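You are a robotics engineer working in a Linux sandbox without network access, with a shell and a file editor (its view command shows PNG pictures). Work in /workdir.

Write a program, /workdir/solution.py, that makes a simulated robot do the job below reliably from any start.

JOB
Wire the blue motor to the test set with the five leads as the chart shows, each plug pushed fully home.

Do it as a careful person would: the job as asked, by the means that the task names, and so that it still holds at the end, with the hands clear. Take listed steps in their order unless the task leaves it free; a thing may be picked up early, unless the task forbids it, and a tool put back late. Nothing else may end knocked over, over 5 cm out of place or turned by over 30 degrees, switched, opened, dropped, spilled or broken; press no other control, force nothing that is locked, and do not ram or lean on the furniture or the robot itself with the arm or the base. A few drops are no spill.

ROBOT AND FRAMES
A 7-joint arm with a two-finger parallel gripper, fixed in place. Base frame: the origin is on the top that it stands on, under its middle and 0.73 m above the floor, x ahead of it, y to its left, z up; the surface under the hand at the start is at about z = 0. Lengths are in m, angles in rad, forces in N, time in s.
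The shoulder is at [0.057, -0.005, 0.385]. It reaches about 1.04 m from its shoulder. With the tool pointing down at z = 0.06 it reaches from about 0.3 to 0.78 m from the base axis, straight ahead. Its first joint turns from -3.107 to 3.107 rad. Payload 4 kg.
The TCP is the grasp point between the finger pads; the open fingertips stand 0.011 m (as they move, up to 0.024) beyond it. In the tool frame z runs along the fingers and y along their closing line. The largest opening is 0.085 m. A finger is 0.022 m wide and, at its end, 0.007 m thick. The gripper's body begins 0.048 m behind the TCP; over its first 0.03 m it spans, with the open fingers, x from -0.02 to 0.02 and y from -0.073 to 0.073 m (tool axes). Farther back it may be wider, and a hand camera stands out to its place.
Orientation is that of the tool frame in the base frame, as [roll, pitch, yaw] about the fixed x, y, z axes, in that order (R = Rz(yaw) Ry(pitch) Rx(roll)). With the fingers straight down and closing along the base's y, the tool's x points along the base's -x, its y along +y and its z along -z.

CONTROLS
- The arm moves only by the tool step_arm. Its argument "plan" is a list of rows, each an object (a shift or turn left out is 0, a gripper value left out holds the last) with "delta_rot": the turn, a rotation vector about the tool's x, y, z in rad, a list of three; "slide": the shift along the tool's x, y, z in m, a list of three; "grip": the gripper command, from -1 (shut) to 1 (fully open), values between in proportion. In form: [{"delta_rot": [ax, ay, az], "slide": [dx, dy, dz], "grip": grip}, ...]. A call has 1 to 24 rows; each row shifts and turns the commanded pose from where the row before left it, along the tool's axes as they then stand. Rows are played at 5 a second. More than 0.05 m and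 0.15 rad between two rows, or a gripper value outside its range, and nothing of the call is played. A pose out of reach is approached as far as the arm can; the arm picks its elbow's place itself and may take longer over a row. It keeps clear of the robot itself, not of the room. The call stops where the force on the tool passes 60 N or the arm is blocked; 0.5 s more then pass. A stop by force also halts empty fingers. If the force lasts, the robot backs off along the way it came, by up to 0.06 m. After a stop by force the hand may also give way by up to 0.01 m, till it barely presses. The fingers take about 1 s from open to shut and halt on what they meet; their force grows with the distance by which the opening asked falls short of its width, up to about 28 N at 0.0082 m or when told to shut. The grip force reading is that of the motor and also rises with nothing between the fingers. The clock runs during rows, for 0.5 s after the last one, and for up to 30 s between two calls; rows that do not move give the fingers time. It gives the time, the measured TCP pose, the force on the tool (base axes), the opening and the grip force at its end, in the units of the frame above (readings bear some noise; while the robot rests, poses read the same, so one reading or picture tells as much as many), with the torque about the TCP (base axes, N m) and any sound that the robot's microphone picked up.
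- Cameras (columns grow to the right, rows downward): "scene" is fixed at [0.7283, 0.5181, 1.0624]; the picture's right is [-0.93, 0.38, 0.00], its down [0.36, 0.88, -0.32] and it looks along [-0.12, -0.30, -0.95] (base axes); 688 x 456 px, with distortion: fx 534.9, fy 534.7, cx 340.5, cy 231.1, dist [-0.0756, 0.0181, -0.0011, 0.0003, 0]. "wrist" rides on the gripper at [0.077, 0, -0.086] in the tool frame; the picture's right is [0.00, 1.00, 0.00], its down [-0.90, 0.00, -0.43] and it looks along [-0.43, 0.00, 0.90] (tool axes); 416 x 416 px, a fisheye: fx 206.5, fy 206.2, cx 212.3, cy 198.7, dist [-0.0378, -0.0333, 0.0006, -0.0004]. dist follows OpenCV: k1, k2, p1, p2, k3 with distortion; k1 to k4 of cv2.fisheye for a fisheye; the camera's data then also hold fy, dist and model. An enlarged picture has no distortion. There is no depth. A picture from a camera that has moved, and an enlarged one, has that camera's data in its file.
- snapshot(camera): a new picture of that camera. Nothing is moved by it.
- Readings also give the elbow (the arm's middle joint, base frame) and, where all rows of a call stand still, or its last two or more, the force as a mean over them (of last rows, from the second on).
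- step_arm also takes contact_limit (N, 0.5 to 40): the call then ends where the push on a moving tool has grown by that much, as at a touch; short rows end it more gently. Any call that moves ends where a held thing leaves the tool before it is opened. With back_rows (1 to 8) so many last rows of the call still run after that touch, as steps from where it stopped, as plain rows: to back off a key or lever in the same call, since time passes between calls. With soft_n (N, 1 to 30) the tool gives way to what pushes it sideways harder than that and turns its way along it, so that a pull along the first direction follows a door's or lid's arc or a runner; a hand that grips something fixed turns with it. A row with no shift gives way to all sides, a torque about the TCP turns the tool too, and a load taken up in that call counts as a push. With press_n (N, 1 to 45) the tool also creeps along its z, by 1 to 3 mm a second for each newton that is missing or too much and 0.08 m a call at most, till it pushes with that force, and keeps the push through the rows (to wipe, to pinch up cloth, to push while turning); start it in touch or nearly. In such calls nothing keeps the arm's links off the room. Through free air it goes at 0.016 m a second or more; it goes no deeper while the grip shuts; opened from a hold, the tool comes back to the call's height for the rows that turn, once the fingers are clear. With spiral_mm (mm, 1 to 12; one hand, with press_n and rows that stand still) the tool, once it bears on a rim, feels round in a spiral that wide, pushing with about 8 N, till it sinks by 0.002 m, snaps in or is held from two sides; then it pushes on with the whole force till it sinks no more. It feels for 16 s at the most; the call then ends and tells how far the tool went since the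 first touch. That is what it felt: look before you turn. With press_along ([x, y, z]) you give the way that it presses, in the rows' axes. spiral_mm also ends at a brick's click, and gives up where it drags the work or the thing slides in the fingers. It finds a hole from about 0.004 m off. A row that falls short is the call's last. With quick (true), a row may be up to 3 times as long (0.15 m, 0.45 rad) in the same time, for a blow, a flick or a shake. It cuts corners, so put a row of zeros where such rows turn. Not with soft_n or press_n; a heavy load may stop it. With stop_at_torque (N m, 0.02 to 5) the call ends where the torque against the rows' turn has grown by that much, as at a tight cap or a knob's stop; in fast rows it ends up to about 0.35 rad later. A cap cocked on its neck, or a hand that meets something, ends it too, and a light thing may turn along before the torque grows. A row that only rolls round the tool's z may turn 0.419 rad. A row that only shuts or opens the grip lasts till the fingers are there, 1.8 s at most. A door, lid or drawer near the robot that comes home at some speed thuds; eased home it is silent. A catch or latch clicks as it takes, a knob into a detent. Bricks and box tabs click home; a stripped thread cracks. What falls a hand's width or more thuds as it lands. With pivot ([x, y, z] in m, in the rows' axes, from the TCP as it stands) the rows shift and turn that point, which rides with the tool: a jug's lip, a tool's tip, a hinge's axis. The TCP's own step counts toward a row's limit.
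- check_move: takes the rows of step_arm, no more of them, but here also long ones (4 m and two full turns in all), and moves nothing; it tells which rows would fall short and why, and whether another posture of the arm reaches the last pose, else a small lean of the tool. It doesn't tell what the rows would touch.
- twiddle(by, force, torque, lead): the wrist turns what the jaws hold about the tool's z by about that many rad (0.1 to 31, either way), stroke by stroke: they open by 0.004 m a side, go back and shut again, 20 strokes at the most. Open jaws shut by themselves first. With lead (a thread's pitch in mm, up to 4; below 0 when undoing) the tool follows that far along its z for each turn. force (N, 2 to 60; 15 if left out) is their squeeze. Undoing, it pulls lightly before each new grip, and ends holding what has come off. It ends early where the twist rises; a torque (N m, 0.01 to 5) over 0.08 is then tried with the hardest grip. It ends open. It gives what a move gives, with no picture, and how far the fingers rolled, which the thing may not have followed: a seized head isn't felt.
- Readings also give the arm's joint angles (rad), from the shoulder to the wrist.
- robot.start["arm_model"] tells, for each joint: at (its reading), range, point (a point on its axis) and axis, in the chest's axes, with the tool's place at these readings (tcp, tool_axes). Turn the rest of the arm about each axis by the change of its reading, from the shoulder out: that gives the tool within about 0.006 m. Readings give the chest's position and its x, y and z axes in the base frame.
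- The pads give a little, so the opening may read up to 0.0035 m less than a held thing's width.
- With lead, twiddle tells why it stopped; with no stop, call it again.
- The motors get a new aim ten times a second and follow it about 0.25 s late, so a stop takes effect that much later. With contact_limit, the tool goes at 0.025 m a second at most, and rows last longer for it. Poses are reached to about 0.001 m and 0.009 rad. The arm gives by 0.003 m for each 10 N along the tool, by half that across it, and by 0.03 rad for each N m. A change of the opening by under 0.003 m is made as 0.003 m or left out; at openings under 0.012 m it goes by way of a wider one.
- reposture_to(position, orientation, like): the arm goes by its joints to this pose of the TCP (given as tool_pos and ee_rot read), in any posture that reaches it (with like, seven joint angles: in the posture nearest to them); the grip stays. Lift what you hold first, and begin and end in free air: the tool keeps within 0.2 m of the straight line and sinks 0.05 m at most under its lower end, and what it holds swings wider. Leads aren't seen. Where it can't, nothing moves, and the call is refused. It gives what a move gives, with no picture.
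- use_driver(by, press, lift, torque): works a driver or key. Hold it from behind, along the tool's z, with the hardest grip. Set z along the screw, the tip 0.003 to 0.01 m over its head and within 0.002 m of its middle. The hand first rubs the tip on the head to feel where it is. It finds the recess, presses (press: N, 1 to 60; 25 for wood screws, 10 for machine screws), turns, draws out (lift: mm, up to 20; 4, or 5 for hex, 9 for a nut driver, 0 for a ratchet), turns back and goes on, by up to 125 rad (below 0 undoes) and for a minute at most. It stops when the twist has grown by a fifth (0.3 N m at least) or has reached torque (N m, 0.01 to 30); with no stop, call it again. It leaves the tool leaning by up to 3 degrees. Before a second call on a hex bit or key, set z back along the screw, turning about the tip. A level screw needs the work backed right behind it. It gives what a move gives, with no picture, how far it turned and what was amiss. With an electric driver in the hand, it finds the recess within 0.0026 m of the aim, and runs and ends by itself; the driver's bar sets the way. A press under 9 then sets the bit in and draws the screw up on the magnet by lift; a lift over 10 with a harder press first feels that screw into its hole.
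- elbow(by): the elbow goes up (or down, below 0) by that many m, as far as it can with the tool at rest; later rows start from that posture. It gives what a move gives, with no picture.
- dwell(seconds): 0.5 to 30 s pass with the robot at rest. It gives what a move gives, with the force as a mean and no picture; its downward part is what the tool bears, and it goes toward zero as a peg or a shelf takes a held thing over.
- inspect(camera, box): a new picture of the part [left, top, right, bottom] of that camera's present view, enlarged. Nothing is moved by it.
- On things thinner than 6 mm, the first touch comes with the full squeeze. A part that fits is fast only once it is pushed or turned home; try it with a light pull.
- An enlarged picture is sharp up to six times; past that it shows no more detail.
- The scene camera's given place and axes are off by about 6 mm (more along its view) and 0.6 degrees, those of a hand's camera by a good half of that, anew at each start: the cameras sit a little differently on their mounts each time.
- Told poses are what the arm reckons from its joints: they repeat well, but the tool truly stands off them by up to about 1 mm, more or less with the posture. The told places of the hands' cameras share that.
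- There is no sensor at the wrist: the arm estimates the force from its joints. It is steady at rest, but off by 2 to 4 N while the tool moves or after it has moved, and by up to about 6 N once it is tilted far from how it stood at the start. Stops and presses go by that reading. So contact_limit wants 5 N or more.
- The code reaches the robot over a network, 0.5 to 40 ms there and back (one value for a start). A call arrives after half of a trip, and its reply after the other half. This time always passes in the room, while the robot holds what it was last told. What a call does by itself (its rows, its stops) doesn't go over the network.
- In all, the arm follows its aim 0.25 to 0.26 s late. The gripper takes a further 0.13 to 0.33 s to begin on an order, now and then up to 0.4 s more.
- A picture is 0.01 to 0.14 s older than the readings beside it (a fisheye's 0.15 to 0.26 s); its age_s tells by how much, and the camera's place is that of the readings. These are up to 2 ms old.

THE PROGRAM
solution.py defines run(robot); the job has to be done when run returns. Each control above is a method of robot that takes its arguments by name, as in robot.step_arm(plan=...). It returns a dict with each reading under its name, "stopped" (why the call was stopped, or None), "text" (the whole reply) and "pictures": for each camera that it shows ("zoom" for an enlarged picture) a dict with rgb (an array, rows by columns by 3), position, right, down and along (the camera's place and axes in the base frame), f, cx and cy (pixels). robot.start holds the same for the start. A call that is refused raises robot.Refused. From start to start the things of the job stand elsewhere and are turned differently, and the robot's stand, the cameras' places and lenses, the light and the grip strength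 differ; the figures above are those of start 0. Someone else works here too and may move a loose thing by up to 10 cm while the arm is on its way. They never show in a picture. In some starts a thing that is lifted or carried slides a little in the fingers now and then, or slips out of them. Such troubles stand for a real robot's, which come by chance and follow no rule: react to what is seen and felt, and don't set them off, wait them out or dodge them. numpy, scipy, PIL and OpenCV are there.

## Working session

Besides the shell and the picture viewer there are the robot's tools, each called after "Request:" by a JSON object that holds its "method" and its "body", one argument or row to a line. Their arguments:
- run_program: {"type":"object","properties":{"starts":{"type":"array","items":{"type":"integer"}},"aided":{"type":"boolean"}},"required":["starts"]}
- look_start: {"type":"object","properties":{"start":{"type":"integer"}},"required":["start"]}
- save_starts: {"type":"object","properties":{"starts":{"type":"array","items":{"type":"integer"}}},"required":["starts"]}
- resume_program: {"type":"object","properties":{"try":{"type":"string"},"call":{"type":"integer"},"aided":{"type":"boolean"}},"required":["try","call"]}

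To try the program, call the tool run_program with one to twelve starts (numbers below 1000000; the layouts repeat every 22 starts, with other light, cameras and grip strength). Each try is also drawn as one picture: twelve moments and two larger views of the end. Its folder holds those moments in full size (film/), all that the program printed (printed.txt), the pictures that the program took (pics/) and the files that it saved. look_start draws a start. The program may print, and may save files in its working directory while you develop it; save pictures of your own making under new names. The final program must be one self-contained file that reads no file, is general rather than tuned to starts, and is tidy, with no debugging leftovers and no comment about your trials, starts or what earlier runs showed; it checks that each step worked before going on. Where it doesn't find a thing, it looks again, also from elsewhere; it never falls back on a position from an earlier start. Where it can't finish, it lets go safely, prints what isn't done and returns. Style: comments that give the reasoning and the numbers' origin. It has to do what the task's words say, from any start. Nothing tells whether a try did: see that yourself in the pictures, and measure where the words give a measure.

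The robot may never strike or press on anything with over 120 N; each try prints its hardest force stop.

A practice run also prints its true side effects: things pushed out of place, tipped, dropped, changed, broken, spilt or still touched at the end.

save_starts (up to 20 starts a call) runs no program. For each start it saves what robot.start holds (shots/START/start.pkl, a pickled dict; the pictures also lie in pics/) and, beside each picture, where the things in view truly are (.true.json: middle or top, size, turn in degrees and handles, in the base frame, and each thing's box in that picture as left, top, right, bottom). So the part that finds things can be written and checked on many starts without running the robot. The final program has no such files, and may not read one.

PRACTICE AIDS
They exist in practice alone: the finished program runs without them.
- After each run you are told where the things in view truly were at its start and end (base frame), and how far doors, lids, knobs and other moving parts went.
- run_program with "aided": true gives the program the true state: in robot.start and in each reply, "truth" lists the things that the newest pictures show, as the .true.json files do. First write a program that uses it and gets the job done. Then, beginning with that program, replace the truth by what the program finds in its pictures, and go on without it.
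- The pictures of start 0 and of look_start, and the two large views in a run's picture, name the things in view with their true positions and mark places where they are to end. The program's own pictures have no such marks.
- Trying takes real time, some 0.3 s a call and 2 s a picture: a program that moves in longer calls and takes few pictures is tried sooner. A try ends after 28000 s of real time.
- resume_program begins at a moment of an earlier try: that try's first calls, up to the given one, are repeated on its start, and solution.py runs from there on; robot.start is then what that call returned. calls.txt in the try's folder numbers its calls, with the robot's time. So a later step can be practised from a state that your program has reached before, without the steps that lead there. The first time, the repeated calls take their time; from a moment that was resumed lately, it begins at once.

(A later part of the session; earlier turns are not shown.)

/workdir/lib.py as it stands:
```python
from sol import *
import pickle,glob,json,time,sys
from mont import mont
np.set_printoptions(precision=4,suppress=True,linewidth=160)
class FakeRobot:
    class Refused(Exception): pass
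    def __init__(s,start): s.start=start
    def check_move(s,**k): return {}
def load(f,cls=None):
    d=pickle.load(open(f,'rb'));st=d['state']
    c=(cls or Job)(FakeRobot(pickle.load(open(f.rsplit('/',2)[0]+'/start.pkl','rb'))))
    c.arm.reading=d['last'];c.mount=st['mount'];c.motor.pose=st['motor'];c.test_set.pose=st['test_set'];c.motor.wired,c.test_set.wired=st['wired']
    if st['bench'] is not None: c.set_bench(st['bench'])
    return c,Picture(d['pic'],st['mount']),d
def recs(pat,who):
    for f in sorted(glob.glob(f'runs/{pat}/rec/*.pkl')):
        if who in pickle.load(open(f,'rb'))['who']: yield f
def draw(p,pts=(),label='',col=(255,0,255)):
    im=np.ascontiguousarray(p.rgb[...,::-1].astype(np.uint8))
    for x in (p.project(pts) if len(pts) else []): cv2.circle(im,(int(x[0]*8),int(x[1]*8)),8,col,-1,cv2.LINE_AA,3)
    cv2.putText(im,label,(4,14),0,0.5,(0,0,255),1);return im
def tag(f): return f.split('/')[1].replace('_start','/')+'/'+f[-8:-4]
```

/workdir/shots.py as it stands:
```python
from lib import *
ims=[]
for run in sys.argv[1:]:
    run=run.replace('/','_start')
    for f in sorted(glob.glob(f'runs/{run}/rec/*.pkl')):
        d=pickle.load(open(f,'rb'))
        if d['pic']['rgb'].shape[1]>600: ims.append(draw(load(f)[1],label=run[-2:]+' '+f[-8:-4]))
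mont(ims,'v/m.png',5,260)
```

```bash
cd /workdir && for r in runs/043_start13 runs/043_start79 runs/044_start13 runs/045_start13; do echo "## $r"; grep -v "rings" $r/log.txt | tail -32 | cut -c1-150; done; python shots.py 043/13 043/79
```

```text
## runs/043_start13
144 pic zoom f 1303.2 trouble_in
145 step t 203.0 p [0.4168, 0.3002, 0.4318] F [17.5, -4.6, -42.3] gap 0.0029 q [0.2, 0.5, -1.0, 1.3, -2.7, -1.6, 1.6] trouble_in/play 
DBG s 145 44 [-221  172  437] 0.483 [ 18  -4 -42] 2.9  
146 pic zoom f 1303.2 trouble_in
147 step t 205.5 p [0.4161, 0.2999, 0.4317] F [17.7, -4.8, -43.0] gap 0.0029 q [0.2, 0.5, -1.0, 1.3, -2.7, -1.6, 1.6] trouble_in/play 
DBG s 147 44 [-222  172  436] 0.484 [ 18  -5 -43] 2.9  
148 pic zoom f 1303.2 trouble_in
149 step t 208.1 p [0.4165, 0.3004, 0.4317] F [16.5, -4.5, -42.8] gap 0.0029 q [0.2, 0.5, -1.0, 1.3, -2.7, -1.6, 1.6] trouble_in/play 
DBG s 149 44 [-221  173  436] 0.484 [ 17  -4 -43] 2.9  
150 pic zoom f 1303.2 trouble_in
151 step t 210.6 p [0.4165, 0.3004, 0.4317] F [16.5, -4.5, -42.7] gap 0.0029 q [0.2, 0.5, -1.0, 1.3, -2.7, -1.6, 1.6] trouble_in/play 
DBG s 151 44 [-221  173  436] 0.484 [ 17  -4 -43] 2.9  
152 pic zoom f 1303.2 trouble_in
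153 step t 213.1 p [0.4165, 0.3004, 0.4318] F [16.4, -4.4, -42.6] gap 0.0029 q [0.2, 0.5, -1.0, 1.3, -2.7, -1.6, 1.6] trouble_in/play 
DBG s 153 44 [-221  173  437] 0.484 [ 16  -4 -43] 2.9  
154 pic zoom f 1303.2 trouble_in
155 step t 216.3 p [0.4706, 0.2776, 0.287] F [-0.1, 0.8, -0.8] gap 0.0029 q [0.0, 0.7, -0.9, 1.5, -2.6, -1.2, 1.6] trouble_in/attempt/play 
156 step t 219.4 p [0.6125, 0.3502, 0.2155] F [-0.2, 2.6, -0.6] gap 0.0029 q [0.3, 1.0, -0.8, 1.0, -2.4, -1.2, 1.8] trouble_in/attempt/play 
157 step t 222.5 p [0.7136, 0.3757, 0.0804] F [0.2, 2.3, 0.7] gap 0.0029 q [0.6, 1.2, -0.2, 1.2, -1.6, -0.8, 1.1] trouble_in/attempt/play 
158 step t 223.3 p [0.7195, 0.3781, 0.0693] F [0.7, 2.7, -0.6] gap 0.0029 q [0.7, 1.3, -0.2, 1.2, -1.6, -0.8, 1.0] trouble_in/attempt/play 
159 step t 224.8 p [0.7188, 0.3773, 0.0682] F [-0.3, 1.2, -1.6] gap 0.0301 q [0.7, 1.3, -0.2, 1.2, -1.6, -0.8, 1.0] trouble_in/open_to/play 
160 step t 226.3 p [0.7181, 0.3771, 0.2399] F [-0.4, 1.9, -0.2] gap 0.0301 q [0.6, 1.0, -0.3, 1.2, -1.8, -0.9, 1.3] trouble_in/rise/attempt/play 
161 step t 227.1 p [0.7192, 0.3778, 0.2755] F [0.9, 2.7, -0.5] gap 0.0301 q [0.6, 0.9, -0.4, 1.2, -1.8, -0.9, 1.4] trouble_in/rise/attempt/play 
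162 repo t 230.3 p [0.7994, 0.4679, 0.4118] F [2.2, 1.6, -1.4] gap 0.0301 q [0.5, 0.8, -0.2, 1.2, -1.2, -0.1, 1.4] le_in/look_down/go_to/travel/swing 
163 repo t 233.3 p [0.7054, 0.382, 0.3624] F [0.7, 1.7, -0.5] gap 0.0301 q [0.3, 0.7, -0.1, 1.2, -0.6, 0.7, 1.4] le_in/look_down/go_to/travel/swing ['
164 repo t 235.6 p [0.612, 0.179, 0.3247] F [1.1, 1.8, -1.2] gap 0.0301 q [0.2, 0.7, -0.0, 1.2, -0.2, 1.3, 1.4] le_in/look_down/go_to/travel/swing ['l
166 step t 236.3 p [0.6129, 0.1794, 0.3239] F [-0.2, 2.8, -0.8] gap 0.0301 q [0.2, 0.7, -0.0, 1.2, -0.2, 1.3, 1.4] own/go_to/travel/move/attempt/play 
167 step t 237.0 p [0.6125, 0.1797, 0.3246] F [0.5, 2.1, -0.1] gap 0.0301 q [0.2, 0.7, -0.0, 1.2, -0.2, 1.3, 1.4] /look_down/go_to/move/attempt/play 
168 dwel t 238.0 p [0.6126, 0.1797, 0.3247] F [0.4, 2.1, 0.0] gap 0.0301 q [0.2, 0.7, -0.0, 1.2, -0.2, 1.3, 1.4] trouble_in/look_down/go_to/rest 
169 pic wrist f 206.5 trouble_in/snapshot
170 pic zoom f 1303.2 trouble_in
DBG ===== END 0 t 238.0 real 341
## runs/043_start79
144 pic zoom f 1403.8 trouble_in
145 step t 197.7 p [0.4285, 0.2426, 0.4744] F [15.7, -1.9, -45.1] gap 0.0024 q [-0.1, 0.5, -1.0, 1.2, -2.8, -1.7, 1.6] trouble_in/play 
DBG s 145 44 [-207  117  482] 0.512 [ 16  -2 -45] 2.4  
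146 pic zoom f 1403.8 trouble_in
147 step t 200.3 p [0.4271, 0.2434, 0.4782] F [18.9, -2.8, -44.6] gap 0.0024 q [-0.1, 0.5, -1.0, 1.2, -2.8, -1.7, 1.6] trouble_in/play 
DBG s 147 44 [-209  117  486] 0.516 [ 19  -3 -45] 2.4  
148 pic zoom f 1403.8 trouble_in
149 step t 202.8 p [0.427, 0.2435, 0.4785] F [18.6, -2.8, -44.0] gap 0.0024 q [-0.1, 0.5, -1.0, 1.2, -2.8, -1.7, 1.6] trouble_in/play 
DBG s 149 44 [-209  117  486] 0.517 [ 19  -3 -44] 2.4  
150 pic zoom f 1403.8 trouble_in
151 step t 205.4 p [0.4254, 0.2435, 0.4813] F [16.6, -0.9, -43.0] gap 0.0024 q [-0.1, 0.5, -1.0, 1.2, -2.8, -1.7, 1.6] trouble_in/play 
DBG s 151 44 [-210  117  489] 0.52 [ 17  -1 -43] 2.4  
152 pic zoom f 1403.8 trouble_in
153 step t 207.9 p [0.4258, 0.2441, 0.482] F [17.2, -0.6, -44.8] gap 0.0024 q [-0.1, 0.5, -1.0, 1.2, -2.8, -1.7, 1.6] trouble_in/play 
DBG s 153 44 [-210  118  489] 0.52 [ 17   0 -45] 2.4  
154 pic zoom f 1403.8 trouble_in
155 step t 211.1 p [0.4763, 0.2382, 0.3255] F [1.6, -2.4, 1.1] gap 0.002 q [-0.1, 0.7, -1.0, 1.4, -2.7, -1.3, 1.7] trouble_in/attempt/play 
156 step t 214.2 p [0.5875, 0.3376, 0.2453] F [-0.3, -0.7, -1.8] gap 0.002 q [0.2, 1.0, -0.8, 0.9, -2.5, -1.4, 1.7] trouble_in/attempt/play 
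157 step t 217.5 p [0.7054, 0.3654, 0.1079] F [2.2, 0.6, 0.0] gap 0.002 q [0.6, 1.2, -0.3, 1.2, -1.8, -0.8, 1.3] trouble_in/attempt/play 
158 step t 219.4 p [0.7229, 0.3708, 0.0697] F [1.2, 0.1, -0.2] gap 0.002 q [0.7, 1.3, -0.2, 1.2, -1.6, -0.8, 1.0] trouble_in/attempt/play 
159 step t 221.5 p [0.7228, 0.3708, 0.0705] F [1.9, 0.4, -0.6] gap 0.03 q [0.7, 1.3, -0.2, 1.2, -1.6, -0.8, 1.0] trouble_in/open_to/play 
160 step t 223.1 p [0.7237, 0.37, 0.2416] F [2.8, 0.6, -0.7] gap 0.03 q [0.6, 1.0, -0.3, 1.2, -1.8, -0.9, 1.3] trouble_in/rise/attempt/play 
161 step t 224.6 p [0.724, 0.3702, 0.2734] F [1.6, -1.1, -0.2] gap 0.03 q [0.6, 0.9, -0.3, 1.2, -1.8, -0.9, 1.4] trouble_in/rise/attempt/play 
162 repo t 228.6 p [0.8024, 0.4631, 0.4096] F [-0.2, 1.0, -1.3] gap 0.03 q [0.4, 0.8, -0.2, 1.2, -1.1, -0.1, 1.3] le_in/look_down/go_to/travel/swing [
163 repo t 231.6 p [0.7069, 0.3792, 0.3609] F [0.1, -0.2, -0.9] gap 0.03 q [0.3, 0.7, -0.1, 1.2, -0.6, 0.7, 1.4] le_in/look_down/go_to/travel/swing ['
164 repo t 234.0 p [0.6126, 0.1794, 0.3243] F [0.6, -1.2, 1.4] gap 0.03 q [0.2, 0.7, -0.0, 1.2, -0.2, 1.3, 1.4] le_in/look_down/go_to/travel/swing ['l
166 step t 234.7 p [0.6135, 0.1791, 0.3243] F [-0.2, 0.1, -0.1] gap 0.03 q [0.2, 0.7, -0.0, 1.2, -0.2, 1.3, 1.4] own/go_to/travel/move/attempt/play 
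167 step t 235.7 p [0.6127, 0.1795, 0.3231] F [0.3, -1.6, 0.7] gap 0.03 q [0.2, 0.7, -0.0, 1.2, -0.2, 1.3, 1.4] /look_down/go_to/move/attempt/play 
168 dwel t 236.7 p [0.6123, 0.1798, 0.3236] F [0.9, -0.6, -0.1] gap 0.03 q [0.2, 0.7, -0.0, 1.2, -0.2, 1.3, 1.4] trouble_in/look_down/go_to/rest 
169 pic wrist f 206.5 trouble_in/snapshot
170 pic zoom f 1403.8 trouble_in
DBG ===== END 0 t 236.7 real 360
## runs/044_start13
253 repo t 331.5 p [0.454, 0.3615, 0.5059] F [1.7, 2.9, -1.2] gap 0.0122 q [-0.2, 0.2, -0.6, 2.3, 1.0, -0.8, 1.6] rvey/sight/face/go_to/travel/swing [
254 repo t 334.6 p [0.5287, 0.3325, 0.5567] F [1.6, 1.9, -1.9] gap 0.0122 q [-0.1, 0.2, -0.7, 2.3, 0.1, -0.9, 1.4] rvey/sight/face/go_to/travel/swing 
255 repo t 337.6 p [0.5512, 0.2612, 0.4992] F [0.5, 2.3, -0.5] gap 0.0122 q [0.1, 0.2, -0.8, 2.3, -0.7, -0.9, 1.2] rvey/sight/face/go_to/travel/swing 
256 repo t 340.9 p [0.4691, 0.2013, 0.3754] F [0.9, 2.7, 0.0] gap 0.0122 q [0.1, 0.2, -0.9, 2.3, -1.6, -0.9, 1.1] rvey/sight/face/go_to/travel/swing [
257 repo t 344.0 p [0.275, 0.1798, 0.2765] F [1.0, 1.8, 0.2] gap 0.0122 q [0.2, 0.3, -1.0, 2.3, -2.4, -0.9, 0.9] rvey/sight/face/go_to/travel/swing ['
259 step t 344.8 p [0.2735, 0.1797, 0.2764] F [1.5, 1.4, -0.8] gap 0.0122 q [0.2, 0.3, -1.0, 2.3, -2.4, -0.9, 0.9] ace/go_to/travel/move/attempt/play 
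260 step t 345.5 p [0.2752, 0.1797, 0.2403] F [-0.6, 1.7, 0.3] gap 0.0122 q [0.4, 0.3, -0.9, 2.3, -2.3, -0.8, 0.7] sight/face/go_to/move/attempt/play 
261 dwel t 346.5 p [0.2755, 0.1799, 0.2402] F [-0.9, 1.6, 0.4] gap 0.0122 q [0.4, 0.3, -0.9, 2.3, -2.3, -0.8, 0.7] le_in/survey/sight/face/go_to/rest 
263 step t 347.2 p [0.2751, 0.1798, 0.2759] F [0.4, 1.8, -1.0] gap 0.0122 q [0.3, 0.2, -1.0, 2.3, -2.4, -0.9, 0.9] sight/face/go_to/rise/attempt/play 
264 repo t 350.4 p [0.4396, 0.2673, 0.3306] F [1.2, 1.9, 0.2] gap 0.0122 q [-0.1, 0.2, -0.9, 2.3, -1.6, -0.3, 1.2] rvey/sight/face/go_to/travel/swing 
265 repo t 353.5 p [0.4166, 0.2232, 0.3202] F [1.1, 1.9, -1.4] gap 0.0122 q [-0.6, 0.3, -0.9, 2.3, -0.8, 0.3, 1.5] rvey/sight/face/go_to/travel/swing 
266 repo t 355.7 p [0.3281, 0.0918, 0.2765] F [0.1, 3.0, -0.1] gap 0.0122 q [-0.8, 0.2, -0.9, 2.2, -0.2, 0.7, 1.7] rvey/sight/face/go_to/travel/swing 
268 step t 357.2 p [0.3275, 0.0927, 0.2767] F [0.4, 2.0, -1.1] gap 0.0122 q [-0.8, 0.2, -0.9, 2.2, -0.2, 0.7, 1.7] ace/go_to/travel/move/attempt/play 
269 step t 358.6 p [0.327, 0.0917, 0.2391] F [0.8, 2.9, 0.0] gap 0.0122 q [-0.7, 0.4, -0.8, 2.3, -0.2, 0.6, 1.7] sight/face/go_to/move/attempt/play 
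270 dwel t 359.7 p [0.3269, 0.0918, 0.239] F [0.7, 3.0, 0.2] gap 0.0122 q [-0.7, 0.4, -0.8, 2.3, -0.2, 0.6, 1.7] le_in/survey/sight/face/go_to/rest 
272 step t 360.6 p [0.3278, 0.0913, 0.2767] F [-0.1, 2.5, 0.4] gap 0.0122 q [-0.8, 0.2, -0.9, 2.2, -0.2, 0.7, 1.7] sight/face/go_to/rise/attempt/play 
273 repo t 364.7 p [0.6119, 0.2304, 0.367] F [1.2, 2.1, -1.1] gap 0.0122 q [-0.2, 0.4, -0.7, 2.0, -1.1, -0.1, 1.2] rvey/sight/face/go_to/travel/swing 
274 repo t 368.0 p [0.5556, 0.2303, 0.2867] F [1.8, 0.8, -0.7] gap 0.0122 q [0.4, 0.6, -0.5, 1.7, -2.0, -1.0, 0.6] rvey/sight/face/go_to/travel/swing 
275 repo t 370.4 p [0.3231, 0.243, 0.2758] F [0.6, 1.5, -0.6] gap 0.0122 q [0.8, 0.7, -0.4, 1.6, -2.6, -1.6, 0.2] rvey/sight/face/go_to/travel/swing [
277 step t 371.1 p [0.3236, 0.2424, 0.2754] F [0.4, 0.9, 0.5] gap 0.0122 q [0.8, 0.7, -0.4, 1.6, -2.6, -1.6, 0.2] ace/go_to/travel/move/attempt/play 
278 step t 372.0 p [0.3231, 0.2412, 0.2131] F [-0.2, 0.9, 0.7] gap 0.0122 q [0.8, 0.8, -0.4, 1.6, -2.6, -1.5, 0.1] sight/face/go_to/move/attempt/play 
279 dwel t 373.0 p [0.3233, 0.2412, 0.2136] F [-1.0, 0.5, 0.7] gap 0.0122 q [0.8, 0.8, -0.4, 1.6, -2.6, -1.5, 0.2] le_in/survey/sight/face/go_to/rest 
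281 step t 374.6 p [0.3227, 0.2409, 0.2758] F [1.2, 0.9, -1.4] gap 0.0122 q [0.8, 0.7, -0.4, 1.6, -2.6, -1.6, 0.2] /look_down/go_to/rise/attempt/play 
282 repo t 377.9 p [0.6118, 0.3594, 0.3288] F [1.0, 1.0, -0.6] gap 0.0122 q [0.6, 0.6, -0.4, 1.6, -1.9, -0.8, 0.6] urvey/look_down/go_to/travel/swing 
283 repo t 381.0 p [0.6232, 0.4377, 0.4155] F [1.5, 2.6, -1.1] gap 0.0122 q [0.4, 0.5, -0.3, 1.7, -1.2, 0.1, 1.0] urvey/look_down/go_to/travel/swing [
284 repo t 384.2 p [0.4682, 0.2729, 0.3396] F [0.6, 0.4, 0.2] gap 0.0122 q [0.2, 0.4, -0.2, 1.7, -0.4, 0.9, 1.4] urvey/look_down/go_to/travel/swing ['
286 step t 384.9 p [0.4673, 0.2735, 0.3389] F [0.5, 1.8, 0.0] gap 0.0122 q [0.2, 0.4, -0.2, 1.7, -0.4, 0.9, 1.4] own/go_to/travel/move/attempt/play 
287 step t 385.6 p [0.4673, 0.2735, 0.3389] F [0.6, 1.8, 0.0] gap 0.0122 q [0.2, 0.4, -0.2, 1.7, -0.4, 0.9, 1.4] /look_down/go_to/move/attempt/play 
288 dwel t 386.6 p [0.4673, 0.2735, 0.3389] F [0.5, 1.8, 0.1] gap 0.0122 q [0.2, 0.4, -0.2, 1.7, -0.4, 0.9, 1.4] ble_in/survey/look_down/go_to/rest 
289 pic wrist f 206.5 work/trouble_in/survey/snapshot
DBG ===== height [0.6125 0.1402 0.0725]
DBG ===== END 0 t 386.6 real 303
## runs/045_start13
226 repo t 284.4 p [0.4531, 0.3621, 0.5059] F [1.6, 1.7, -1.5] gap 0.0221 q [-0.2, 0.2, -0.6, 2.3, 0.9, -0.8, 1.6] rvey/sight/face/go_to/travel/swing 
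227 repo t 287.5 p [0.5285, 0.3337, 0.5568] F [3.0, 3.1, -1.2] gap 0.0221 q [-0.1, 0.2, -0.7, 2.3, 0.1, -0.9, 1.4] rvey/sight/face/go_to/travel/swing 
228 repo t 290.6 p [0.5511, 0.2608, 0.5002] F [1.5, 3.1, -1.5] gap 0.0221 q [0.1, 0.2, -0.7, 2.3, -0.7, -0.9, 1.2] rvey/sight/face/go_to/travel/swing 
229 repo t 293.8 p [0.4685, 0.2014, 0.375] F [0.9, 2.6, -0.6] gap 0.0221 q [0.2, 0.2, -0.9, 2.3, -1.6, -0.9, 1.1] rvey/sight/face/go_to/travel/swing [
230 repo t 296.9 p [0.2745, 0.1797, 0.2764] F [-0.1, 1.3, -0.6] gap 0.0221 q [0.2, 0.3, -1.0, 2.3, -2.4, -0.9, 0.9] rvey/sight/face/go_to/travel/swing
232 step t 297.6 p [0.2744, 0.1797, 0.2764] F [0.9, 1.8, -0.7] gap 0.0221 q [0.2, 0.3, -1.0, 2.3, -2.4, -0.9, 0.9] ace/go_to/travel/move/attempt/play 
233 step t 298.3 p [0.2744, 0.1803, 0.2401] F [-0.2, 2.2, -1.4] gap 0.0221 q [0.3, 0.4, -0.9, 2.3, -2.3, -0.9, 0.7] sight/face/go_to/move/attempt/play
234 dwel t 299.3 p [0.2737, 0.1797, 0.24] F [0.7, 0.9, -1.5] gap 0.0221 q [0.3, 0.4, -0.9, 2.3, -2.3, -0.9, 0.7] le_in/survey/sight/face/go_to/rest 
236 step t 300.1 p [0.2736, 0.1802, 0.2763] F [1.1, 2.3, -1.0] gap 0.0221 q [0.2, 0.3, -1.0, 2.3, -2.4, -0.9, 0.9] sight/face/go_to/rise/attempt/play 
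237 repo t 303.4 p [0.4363, 0.2753, 0.3341] F [1.3, 2.9, -1.7] gap 0.0221 q [-0.2, 0.3, -1.1, 2.3, -1.6, -0.3, 1.2] rvey/sight/face/go_to/travel/swing
238 repo t 306.6 p [0.4098, 0.2322, 0.3249] F [1.0, 2.0, 0.0] gap 0.0221 q [-0.7, 0.3, -1.1, 2.3, -0.7, 0.3, 1.4] rvey/sight/face/go_to/travel/swing [
239 repo t 308.9 p [0.3273, 0.0917, 0.2761] F [0.1, 1.5, 0.0] gap 0.0221 q [-0.9, 0.3, -1.0, 2.2, -0.1, 0.7, 1.6] rvey/sight/face/go_to/travel/swing [
241 step t 309.6 p [0.3274, 0.092, 0.2763] F [0.1, 1.4, -0.1] gap 0.0221 q [-0.9, 0.3, -1.0, 2.2, -0.1, 0.7, 1.6] ace/go_to/travel/move/attempt/play 
242 step t 310.3 p [0.3276, 0.0926, 0.2405] F [1.9, 1.9, -1.0] gap 0.0221 q [-0.8, 0.4, -0.9, 2.3, -0.1, 0.6, 1.5] sight/face/go_to/move/attempt/play 
243 dwel t 311.3 p [0.3272, 0.0928, 0.2406] F [1.7, 2.4, -0.7] gap 0.0221 q [-0.8, 0.4, -0.9, 2.3, -0.1, 0.6, 1.5] le_in/survey/sight/face/go_to/rest 
245 step t 312.1 p [0.3263, 0.092, 0.2758] F [1.3, 2.0, -1.0] gap 0.0221 q [-0.9, 0.3, -1.0, 2.2, -0.1, 0.7, 1.6] sight/face/go_to/rise/attempt/play 
246 repo t 315.1 p [0.5895, 0.2392, 0.368] F [0.7, 1.8, -0.5] gap 0.0221 q [-0.3, 0.4, -0.8, 2.0, -0.8, -0.0, 1.0] rvey/sight/face/go_to/travel/swing 
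247 repo t 318.4 p [0.6068, 0.2348, 0.3091] F [0.7, 2.3, -0.8] gap 0.0221 q [0.2, 0.6, -0.6, 1.8, -1.8, -0.8, 0.7] rvey/sight/face/go_to/travel/swing 
248 repo t 321.4 p [0.3232, 0.2422, 0.2754] F [0.6, 2.3, -1.0] gap 0.0221 q [0.8, 0.7, -0.4, 1.6, -2.6, -1.6, 0.2] rvey/sight/face/go_to/travel/swing 
250 step t 322.1 p [0.3232, 0.2423, 0.2753] F [0.5, 2.2, -1.1] gap 0.0221 q [0.8, 0.7, -0.4, 1.6, -2.6, -1.6, 0.2] ace/go_to/travel/move/attempt/play 
251 step t 323.2 p [0.3242, 0.2432, 0.2136] F [0.3, 1.2, -0.7] gap 0.0221 q [0.8, 0.8, -0.4, 1.6, -2.6, -1.5, 0.1] sight/face/go_to/move/attempt/play 
252 dwel t 324.2 p [0.3243, 0.2433, 0.214] F [0.2, 1.3, -0.6] gap 0.0221 q [0.8, 0.8, -0.4, 1.6, -2.6, -1.5, 0.1] le_in/survey/sight/face/go_to/rest 
254 step t 325.9 p [0.3238, 0.2423, 0.2756] F [0.0, 1.0, -1.2] gap 0.0221 q [0.8, 0.7, -0.4, 1.6, -2.6, -1.6, 0.2] /look_down/go_to/rise/attempt/play 
255 repo t 329.1 p [0.6137, 0.3603, 0.3286] F [0.2, 1.0, -1.3] gap 0.0221 q [0.5, 0.6, -0.4, 1.6, -1.9, -0.8, 0.6] urvey/look_down/go_to/travel/swing 
256 repo t 332.2 p [0.6245, 0.4385, 0.4167] F [1.2, 1.9, -0.3] gap 0.0221 q [0.4, 0.5, -0.3, 1.6, -1.2, 0.1, 1.1] urvey/look_down/go_to/travel/swing [
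257 repo t 335.4 p [0.4676, 0.273, 0.3397] F [0.5, 1.4, -0.9] gap 0.0221 q [0.2, 0.4, -0.2, 1.7, -0.4, 0.9, 1.4] urvey/look_down/go_to/travel/swing ['
259 step t 336.1 p [0.4683, 0.2737, 0.3388] F [1.0, 1.5, -0.4] gap 0.0221 q [0.2, 0.4, -0.2, 1.7, -0.4, 0.9, 1.4] own/go_to/travel/move/attempt/play 
260 step t 336.8 p [0.4683, 0.2735, 0.339] F [0.9, 1.9, -0.5] gap 0.0221 q [0.2, 0.4, -0.2, 1.7, -0.4, 0.9, 1.4] /look_down/go_to/move/attempt/play 
261 dwel t 337.8 p [0.4683, 0.2735, 0.339] F [1.0, 1.9, -0.6] gap 0.0221 q [0.2, 0.4, -0.2, 1.7, -0.4, 0.9, 1.4] ble_in/survey/look_down/go_to/rest 
262 pic wrist f 206.5 work/trouble_in/survey/snapshot
DBG ===== height [0.6089 0.1439 0.0725]
DBG ===== END 0 t 337.8 real 235
```

View /workdir/v/m.png

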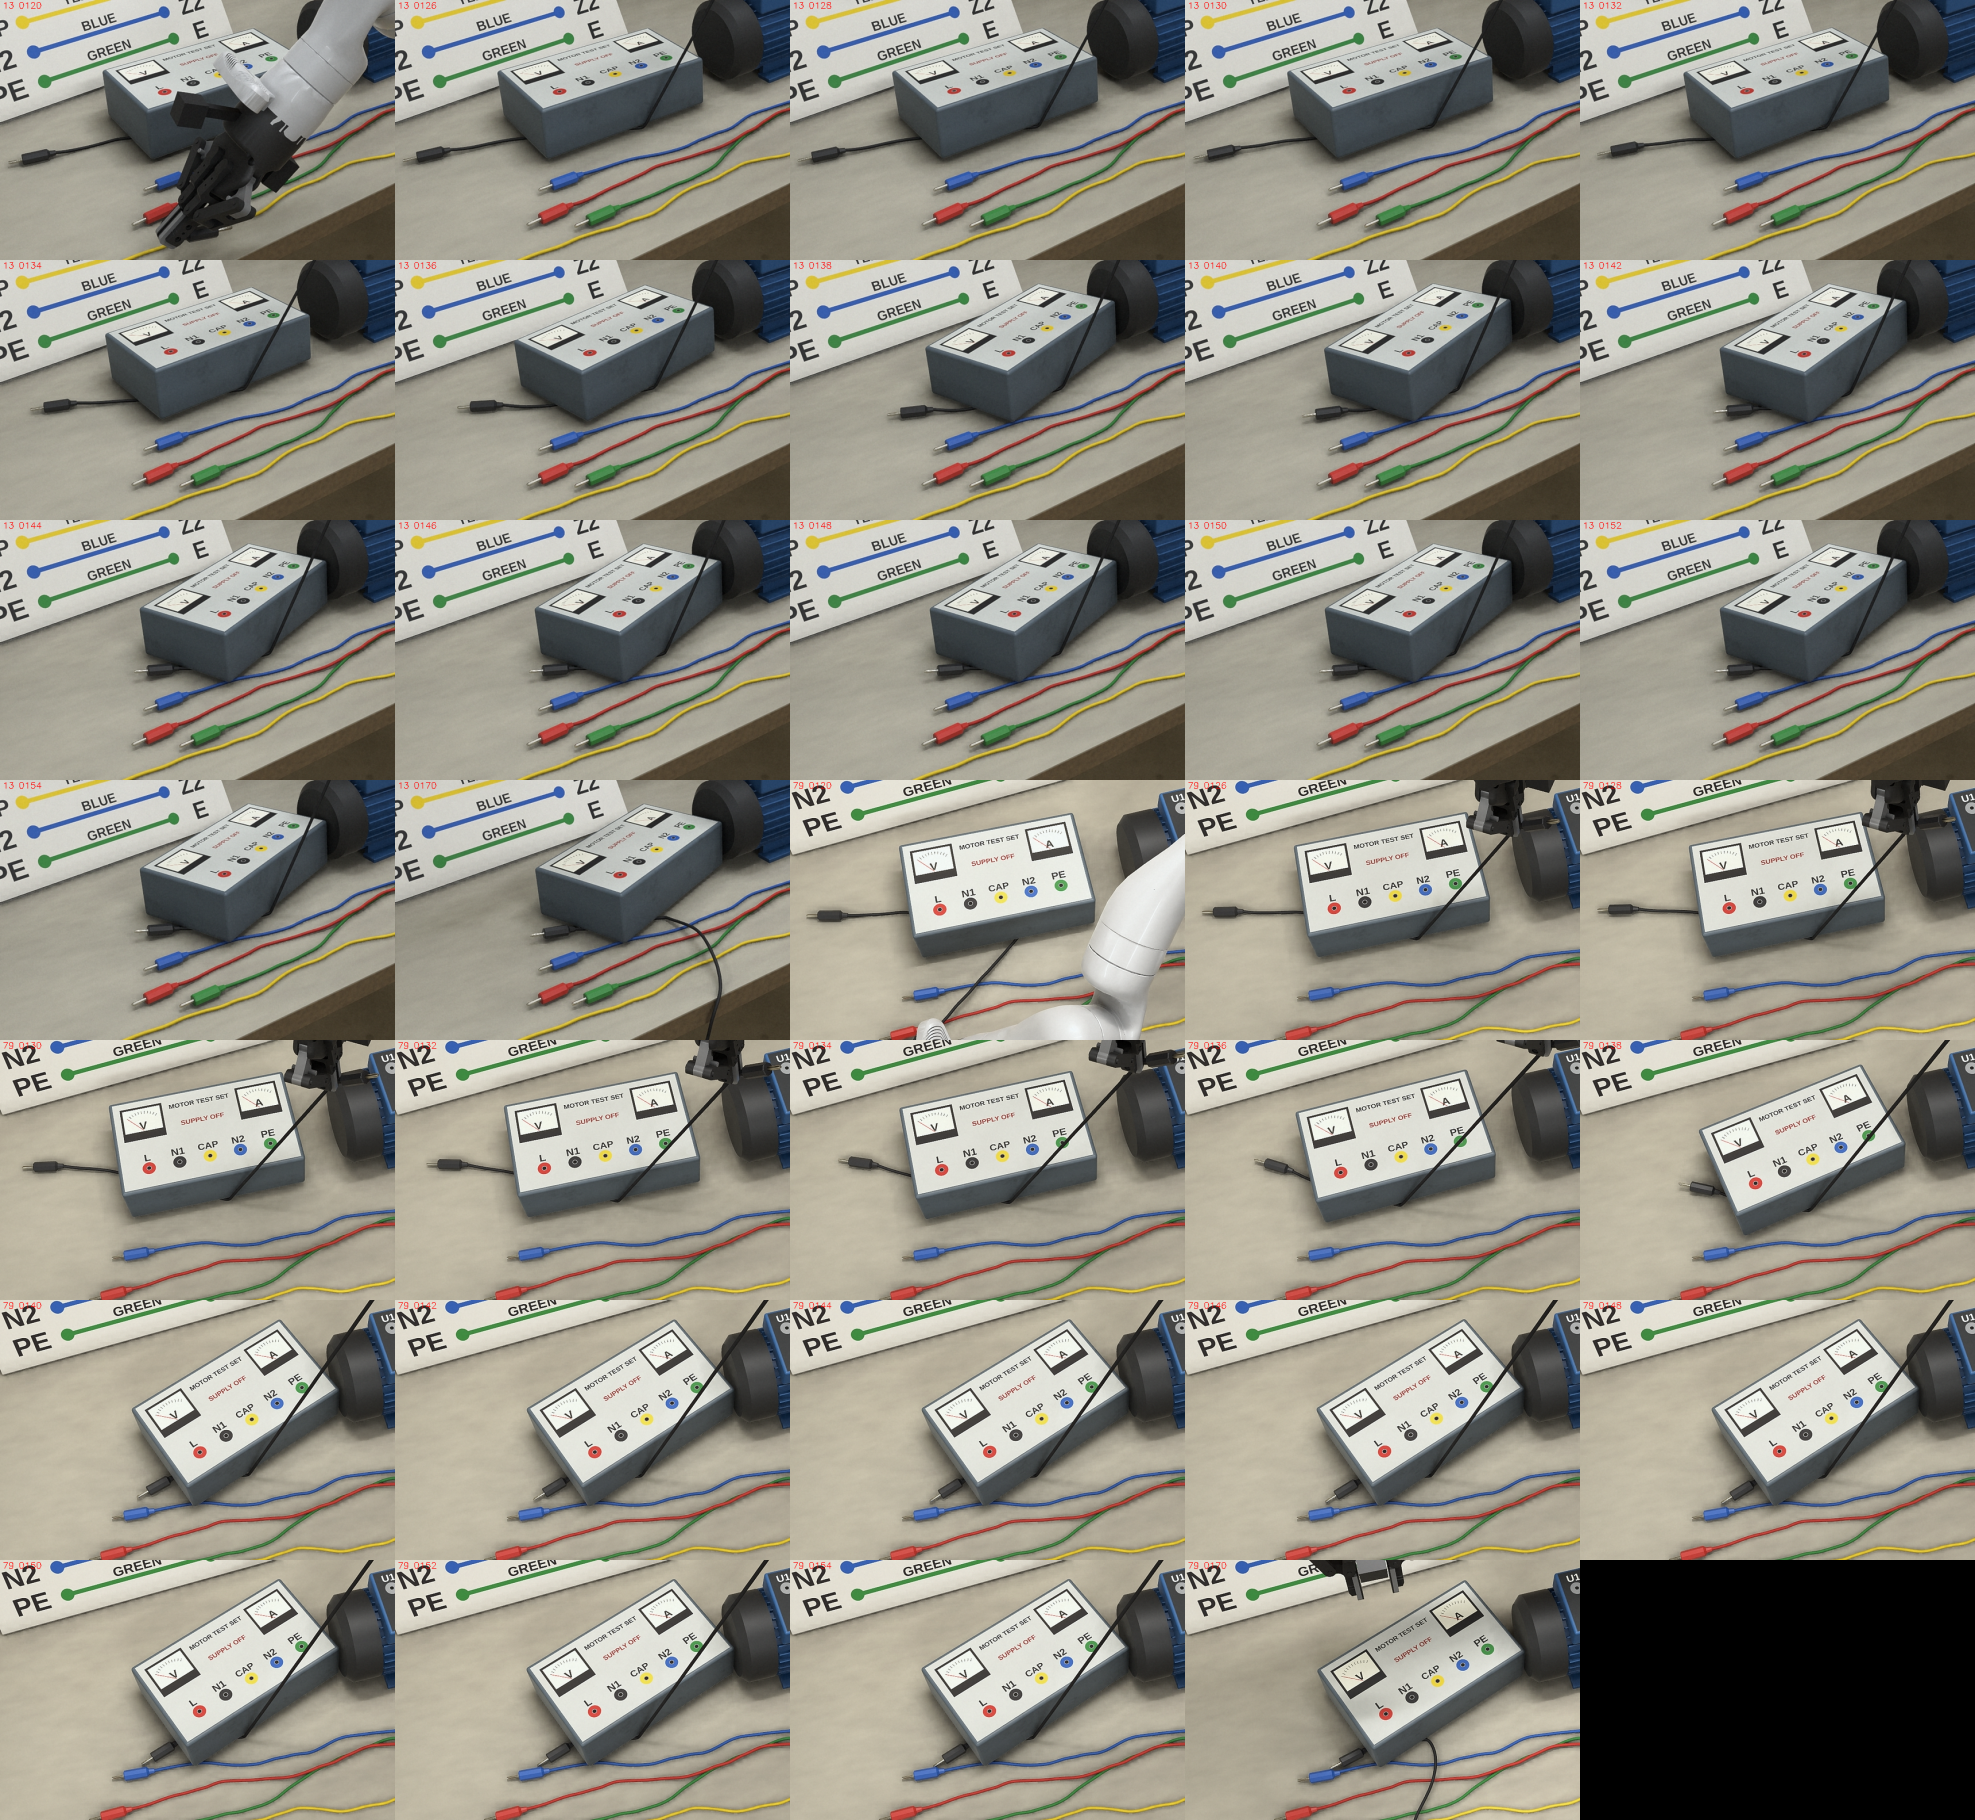

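```bash
cd /workdir && for r in 033_start13 034_start35 035_start79 036_start57 037_start57 038_start35 039_start13 040_start13 041_start13 042_start13; do echo "## $r"; grep "^DBG" runs/$r/log.txt | grep -v "rings\|=====" | cut -c5-95 | awk 'NR<=2 || NR%4==0' | head -7; done
```

```text
## 033_start13
free 0.244 [-0.361  0.105  0.006]
grip None 0.4
## 034_start35
spots [[-0.34, 0.18, 0.01], [-0.38, 0.19, 0.01], [-0.34, 0.12, 0.01], [-0.31, 0.16, 0.01]]
rough [0.015 0.018 0.611 0.209 1.    0.   ] 0.0
grip {'back': 0.015, 'gap': 0.018, 'tilt': np.float64(0.0), 'roll': np.float64(0.0), 'flip'
pull 25 40 20 True [ 46 148 151] r 0.238 [-11  -4 -11] 12.7 
## 035_start79
spots [[-0.26, 0.19, 0.01], [-0.31, 0.19, 0.01]]
rough [0.015 0.018 0.611 0.209 1.    0.   ] 0.0
rough [0.015 0.018 0.    0.    0.    0.004] 0.0
## 036_start57
L 0.26385636583657607
[(np.float64(0.64), 60, 75), (np.float64(0.59), 60, 45), (np.float64(0.55), 0, 60), (np.flo
pull 20 True [ 28 176 297] r 0.329 [ -2  -7 -13] 12.7  None [[-0.2  0.8 -0.4  1.9 -2.   0.8
pull 28 True [ 71 175 344] r 0.384 [ -4  -9 -26] 12.7  None [[-0.1  0.6 -0.4  1.7 -1.4  0.4
## 037_start57
L 0.26385636583657607
[(np.float64(0.76), 30, 20), (np.float64(0.68), 50, 20), (np.float64(0.74), 10, 20), (np.fl
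pull 16 True [ 36 155 280] r 0.309 [ -4  -4 -13] 12.7  None [[ 0.1  0.8 -0.6  1.3 -2.6 -0.9
## 038_start35
over 15.3 4.6 [ 2.8 -0.5  1. ]
TROUBLE the plug has slid in the fingers
hop 5.3
pressed -13.4 3 1
s 7.5 12 [  2 -11   3] [ 13  17 -20]  
## 039_start13
grip [0.015 0.018 0.838 0.    1.    0.004] (0, 0, 45)
force 30.8
s 110 peel [ 69 295  15] 0.26 [ 0  1 -1] 12.8  
s 118 20 [ 28 157 340] 0.362 [ -2  -2 -17] 12.8  
s 125 30 [ 36 173 387] 0.412 [ 1  3 -2] 0.0 heard: thud the held thing left the to
## 040_start13
none
## 041_start13
grip [0.015 0.018 0.838 0.    1.    0.004] (0, 0, 75)
force 30.6
s 112 peel [ 68 296  15] 0.26 [-1  1 -1] 12.8  
## 042_start13
grip [0.015 0.018 0.838 0.    1.    0.004] (0, 0, 75)
force 30.6
gap 0.0026
s 124 up [ 16 153 252] 0.276 [ 1  2 -1] 2.6  
s 130 31 [  1 206 328] 0.36 [ 0 -2 -8] 2.6   the arm was blocked (hand
s 138 42 [ -1 226 315] 0.356 [ 0 -1 -5] 2.6   the arm was blocked (hand
s 146 44 [ -1 226 317] 0.358 [  2  -5 -12] 2.6  
```

```bash
cd /workdir && sed -n 1,400p src/a_base.py | grep -n "def \|^class \|^[A-Z_]* = " | cut -c1-150; grep -n "def new_test_set" -A14 src/*.py | cut -c1-170
```

```text
19:UP = np.array([0.0, 0.0, 1.0])
24:CHART = {"black": ("N1", "U2"), "yellow": ("CAP", "Z1"), "green": ("PE", "E"),
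29:MOTOR_SOCKETS = {"U1": (0.038, -0.018), "Z2": (0.0, -0.018), "E": (-0.038, -0.018),
31:SET_SOCKETS = {"L": (0.08, 0.037), "N1": (0.04, 0.037), "CAP": (0.0, 0.037),
34:RING_RADIUS = 0.0085
43:CAMERA_AT = np.array([0.077, 0.0, -0.086])
44:FULL_GAP = 0.085
47:SLANT = rad(42)
50:class Trouble(Exception):
54:class OutOfReach(Trouble):
60:def turn(vector):
64:def rotvec(matrix):
68:def frame(position=(0, 0, 0), rotation=np.eye(3)):
74:def flat_frame(x, y, z, yaw):
78:def nudge(change):
83:def inverse(pose):
87:def apply(pose, points):
91:def shifted(pose, shift):
95:def raised_to(pose, z):
99:def blend(a, b, part):
104:def apart(a, b):
109:def in_steps(start, way, step=0.04, angle=0.13):
119:def bearing(vector):
123:def wrap(angle):
127:def hand_rotation(side, tilt):
132:def lying_plug(x, y, yaw, z=PLUG_RADIUS):
140:def hand_points(gap):
167:class Box:
168:    def __init__(self, pose, low, high):
173:    def distance(self, points):
177:    def corners(self):
181:def finger_boxes(pose, gap):
190:def clearance(boxes, points):
194:def hand_clearance(boxes, poses, gap):
202:STAND = [Box(frame(), (-0.10, -0.135, 0.0), (0.135, 0.225, 0.105)),
204:BENCH = Box(frame(), (-2, -2, -1), (2, 2, 0))
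205:CABLE_ZONE = Box(frame(), (-2, -2, -1), (2, 2, 0.215))     # seated cables arch up to here
208:class Device:
211:    def __init__(self, name, height, sockets, solids):
217:    def socket(self, name):
220:    def free_sockets(self):
223:    def boxes(self):
226:    def plug_boxes(self):
232:def new_motor():
241:def new_test_set():
247:class ArmModel:
250:    def __init__(self, start):
259:    def forward(self, q):
271:    def solve(self, q, pose, rounds):
284:    def room(self, q, boxes):
296:    def follow(self, q, poses, boxes):
313:    def postures(self, pose):
323:class Arm:
326:    def __init__(self, robot):
334:    def pose(self):
338:    def joints(self):
342:    def gap(self):
346:    def force(self):
350:    def rows(poses):
354:    def play(self, rows, **options):
360:    def wall_room(self, poses):
369:    def attempt(self, way, step=0.04, angle=0.13, **options):
387:    def move(self, way, **options):
394:    def settle_at(self, pose, within=0.0006):
src/a_base.py:241:def new_test_set():
src/a_base.py-242-    return Device("test set", SET_HEIGHT, SET_SOCKETS, [((-0.12, -0.07, -0.07), (0.12, 0.07, 0.0))])
src/a_base.py-243-
src/a_base.py-244-
src/a_base.py-245-# ---------------------------------------------------------------- the arm
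src/a_base.py-246-
src/a_base.py-247-class ArmModel:
src/a_base.py-248-    """Kinematics for many postures at once, to foresee where straight moves lead."""
src/a_base.py-249-
src/a_base.py-250-    def __init__(self, start):
src/a_base.py-251-        model, chest = start["arm_model"], np.array(start["chest position"])
src/a_base.py-252-        self.at = np.array(model["at"])
src/a_base.py-253-        self.low, self.high = np.array(model["range"]).T
src/a_base.py-254-        self.points = np.array(model["point"]) + chest
src/a_base.py-255-        self.axes = np.array(model["axis"]) / np.linalg.norm(model["axis"], axis=1)[:, None]
```

```bash
cd /workdir && sed -n 125,166p src/a_base.py && sed -n 345,464p src/a_base.py
```

```text
def hand_rotation(side, tilt):
    """Fingers down with the camera toward the bearing `side`, then tilted that way."""
    return turn(UP * side) @ np.diag([1.0, -1.0, -1.0]) @ turn([0, tilt, 0])


def lying_plug(x, y, yaw, z=PLUG_RADIUS):
    """A plug flat on the bench, with its x up and its pin toward the bearing `yaw`."""
    return frame((x, y, z), hand_rotation(yaw, np.pi / 2))


# ---------------------------------------------------------------- what the hand can hit

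@functools.lru_cache(maxsize=None)
def hand_points(gap):
    """Points on the hand's outline, 0.01 m apart or less, in the tool frame."""
    inner = gap / 2
    # Blocks as (x from, x to, y from, y to, z from, z to), mirrored in y; taken from
    # side and front views of the hand.
    blocks = [(-PAD_HALF, PAD_HALF, inner, inner + PAD_THICK, 0.014, TIP_Z),
              (-PAD_HALF, PAD_HALF, inner, inner + 0.013, -0.015, 0.014),
              (-0.015, 0.015, inner, inner + 0.034, -0.030, -0.015),
              (-0.015, 0.015, inner, 0.050 + inner / 2, -0.048, -0.030),
              (-0.016, 0.016, 0.0, 0.065 + inner / 5, -0.085, -0.048),
              (-0.021, 0.021, 0.0, 0.043, -0.103, -0.060),
              (-0.055, -0.032, 0.0, 0.022, -0.127, -0.084),     # box opposite the camera
              (0.063, 0.099, 0.0, 0.014, -0.120, -0.084),       # camera
              (0.035, 0.079, 0.0, 0.047, -0.167, -0.139)]       # vision module
    points = []
    for block in blocks:
        axes = [np.linspace(a, b, int(np.ceil((b - a) / 0.01)) + 1)
                for a, b in zip(block[::2], block[1::2])]
        grid = np.array(list(itertools.product(*axes)))
        on_face = np.isclose(grid, block[::2]) | np.isclose(grid, block[1::2])
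        points += [grid[on_face.sum(1) >= 2] * (1, side, 1) for side in (1, -1)]
    around = np.linspace(0, 2 * np.pi, 16, endpoint=False)
    points += [np.c_[0.039 * np.cos(around), 0.039 * np.sin(around), np.full(16, z)]
               for z in np.arange(-0.103, -0.26, -0.015)]
    return np.vstack(points)


    @property
    def force(self):
        return np.array(self.reading["contact_force"])

    @staticmethod
    def rows(poses):
        steps = [inverse(a) @ b for a, b in zip(poses, poses[1:])]
        return [{"slide": step[:3, 3].tolist(), "delta_rot": rotvec(step[:3, :3]).tolist()} for step in steps]

    def play(self, rows, **options):
        """Play rows; False if the call was stopped."""
        self.reading = self.robot.step_arm(plan=rows, **options)
        self.sounds += "".join(line for line in self.reading["text"].splitlines() if line.startswith("heard"))
        return not self.reading["stopped"]

    def wall_room(self, poses):
        """The links' least distance from the wall, from here through the poses."""
        if self.wall is None:
            return np.inf
        postures = [self.joints]
        for pose in poses:
            postures.append(self.model.solve(postures[-1], pose, 3)[0])
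        return self.model.room(np.vstack(postures[1:]), [self.wall])[0].min()

    def attempt(self, way, step=0.04, angle=0.13, **options):
        """Go through the poses on straight lines; False if the arm was stopped on the way."""
        poses = in_steps(self.pose, way, step, angle)
        rows = self.rows([self.pose] + poses)
        while rows:
            # The arm picks its elbow's place itself, and the model foresees that (to 0.03 m)
            # only for some 0.2 m.  So it goes in parts, and the elbow is raised off the wall.
            count = min(24, round(0.2 / step))
            if self.wall_room(poses[:count]) < 0.0:
                with contextlib.suppress(self.robot.Refused):
                    self.reading = self.robot.elbow(by=0.15)
                if self.wall_room(poses[:count]) < min(-0.02, self.wall_room([self.pose]) - 0.002):
                    return False
            if not self.play(rows[:count], **options):
                return False
            rows, poses = rows[count:], poses[count:]
        return True

    def move(self, way, **options):
        if not self.attempt(way, **options):
            raise Trouble(f"the arm stopped: {self.reading['stopped'] or 'its elbow is at the wall'}")
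        distance, angle = apart(self.pose, way[-1])
        if distance > 0.008 or angle > 0.05:
            raise Trouble("the arm fell short")

    def settle_at(self, pose, within=0.0006):
        """Move, then take out what joint friction leaves (about 0.001 m)."""
        for _ in range(4):
            self.move([pose], step=0.02)
            if apart(self.pose, pose)[0] < within:
                break

    def reaches(self, way):
        """The robot's own verdict on a way from here; it knows its body better than the model."""
        return not self.robot.check_move(plan=self.rows([self.pose] + list(way))[:24]).get("would fall short")

    def open_to(self, gap):
        self.play([{"grip": 2 * gap / FULL_GAP - 1}])

    def rest(self, seconds=0.5):
        self.reading = self.robot.dwell(seconds=seconds)

    def swing(self, path):
        """Go by joints through the postures, in stages too short for the robot to take another way."""
        here = self.joints[0]
        for joints, following in zip(path, [*path[1:], np.inf]):
            if np.abs(following - here).max() > 0.9:
                here = joints
                position, rotation = (part[0] for part in self.model.forward(joints[None])[:2])
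                try:
                    self.reading = self.robot.reposture_to(
                        position=position.tolist(), orientation=Rotation.from_matrix(rotation).as_euler("xyz").tolist(),
                        like=joints.tolist())
                except self.robot.Refused:
                    return False
                if self.reading["stopped"]:
                    raise Trouble(f"the arm stopped: {self.reading['stopped']}")
        return True

    def swing_path(self, goal, boxes):
        """Postures from here to the goal that keep off everything, or None."""
        parts = np.linspace(0, 1, 25)[1:, None]
        # An arm that starts too near to something must still be able to leave.
        least = min(0.01, self.model.room(self.joints, boxes)[0][0] - 0.003)
        for lift in (0.0, 0.3, 0.6):        # of the shoulder, half way
            path = self.joints + parts * (goal - self.joints) - lift * np.sin(np.pi * parts) * np.eye(7)[1]
            poses = [frame(*pose) for pose in zip(*self.model.forward(path)[:2])]
            if (self.model.room(path, boxes)[0].min() > least
                    and hand_clearance(boxes + [CABLE_ZONE], poses, self.gap).min() > 0.012):
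                return path
        return None

    def best_merit(self, way, boxes):
        return self.model.follow(self.model.postures(way[0]), in_steps(way[0], way), boxes)[1].max(initial=-np.inf)

    def travel(self, way, boxes, least=0.0):
        """Go to way[0] in a posture that does all the rest with the `least` merit; False if there is none."""
        model, rest, there = self.model, in_steps(way[0], way), in_steps(self.pose, way[:1])
        straight, merit = model.follow(self.joints, there, boxes)
        if (merit[0] > 0.3 and model.follow(straight, rest, boxes)[1][0] > max(least, 0.6)
                and hand_clearance(boxes, there, self.gap).min() > 0.01 and self.reaches(way)):
            self.move(way[:1])
            if model.follow(self.joints, rest, boxes)[1][0] > max(least, 0.3):
                return True
        q = np.vstack([straight, model.postures(way[0])])
        merit = model.follow(q, rest, boxes)[1]
        if merit.max() <= least:
            return False
        # Among equals: the elbow high, and little way to go.
        liking = merit + 0.5 * model.forward(q)[2][:, 3, 2] - 0.03 * np.abs(q - self.joints).sum(1)
        paths = (self.swing_path(q[i], boxes) for i in np.argsort(-liking)[:15] if merit[i] > least)
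        for path in itertools.islice((path for path in paths if path is not None), 3):
            if self.swing(path) and self.reaches(way):
                self.move(way[:1])
                return True
        return False
```

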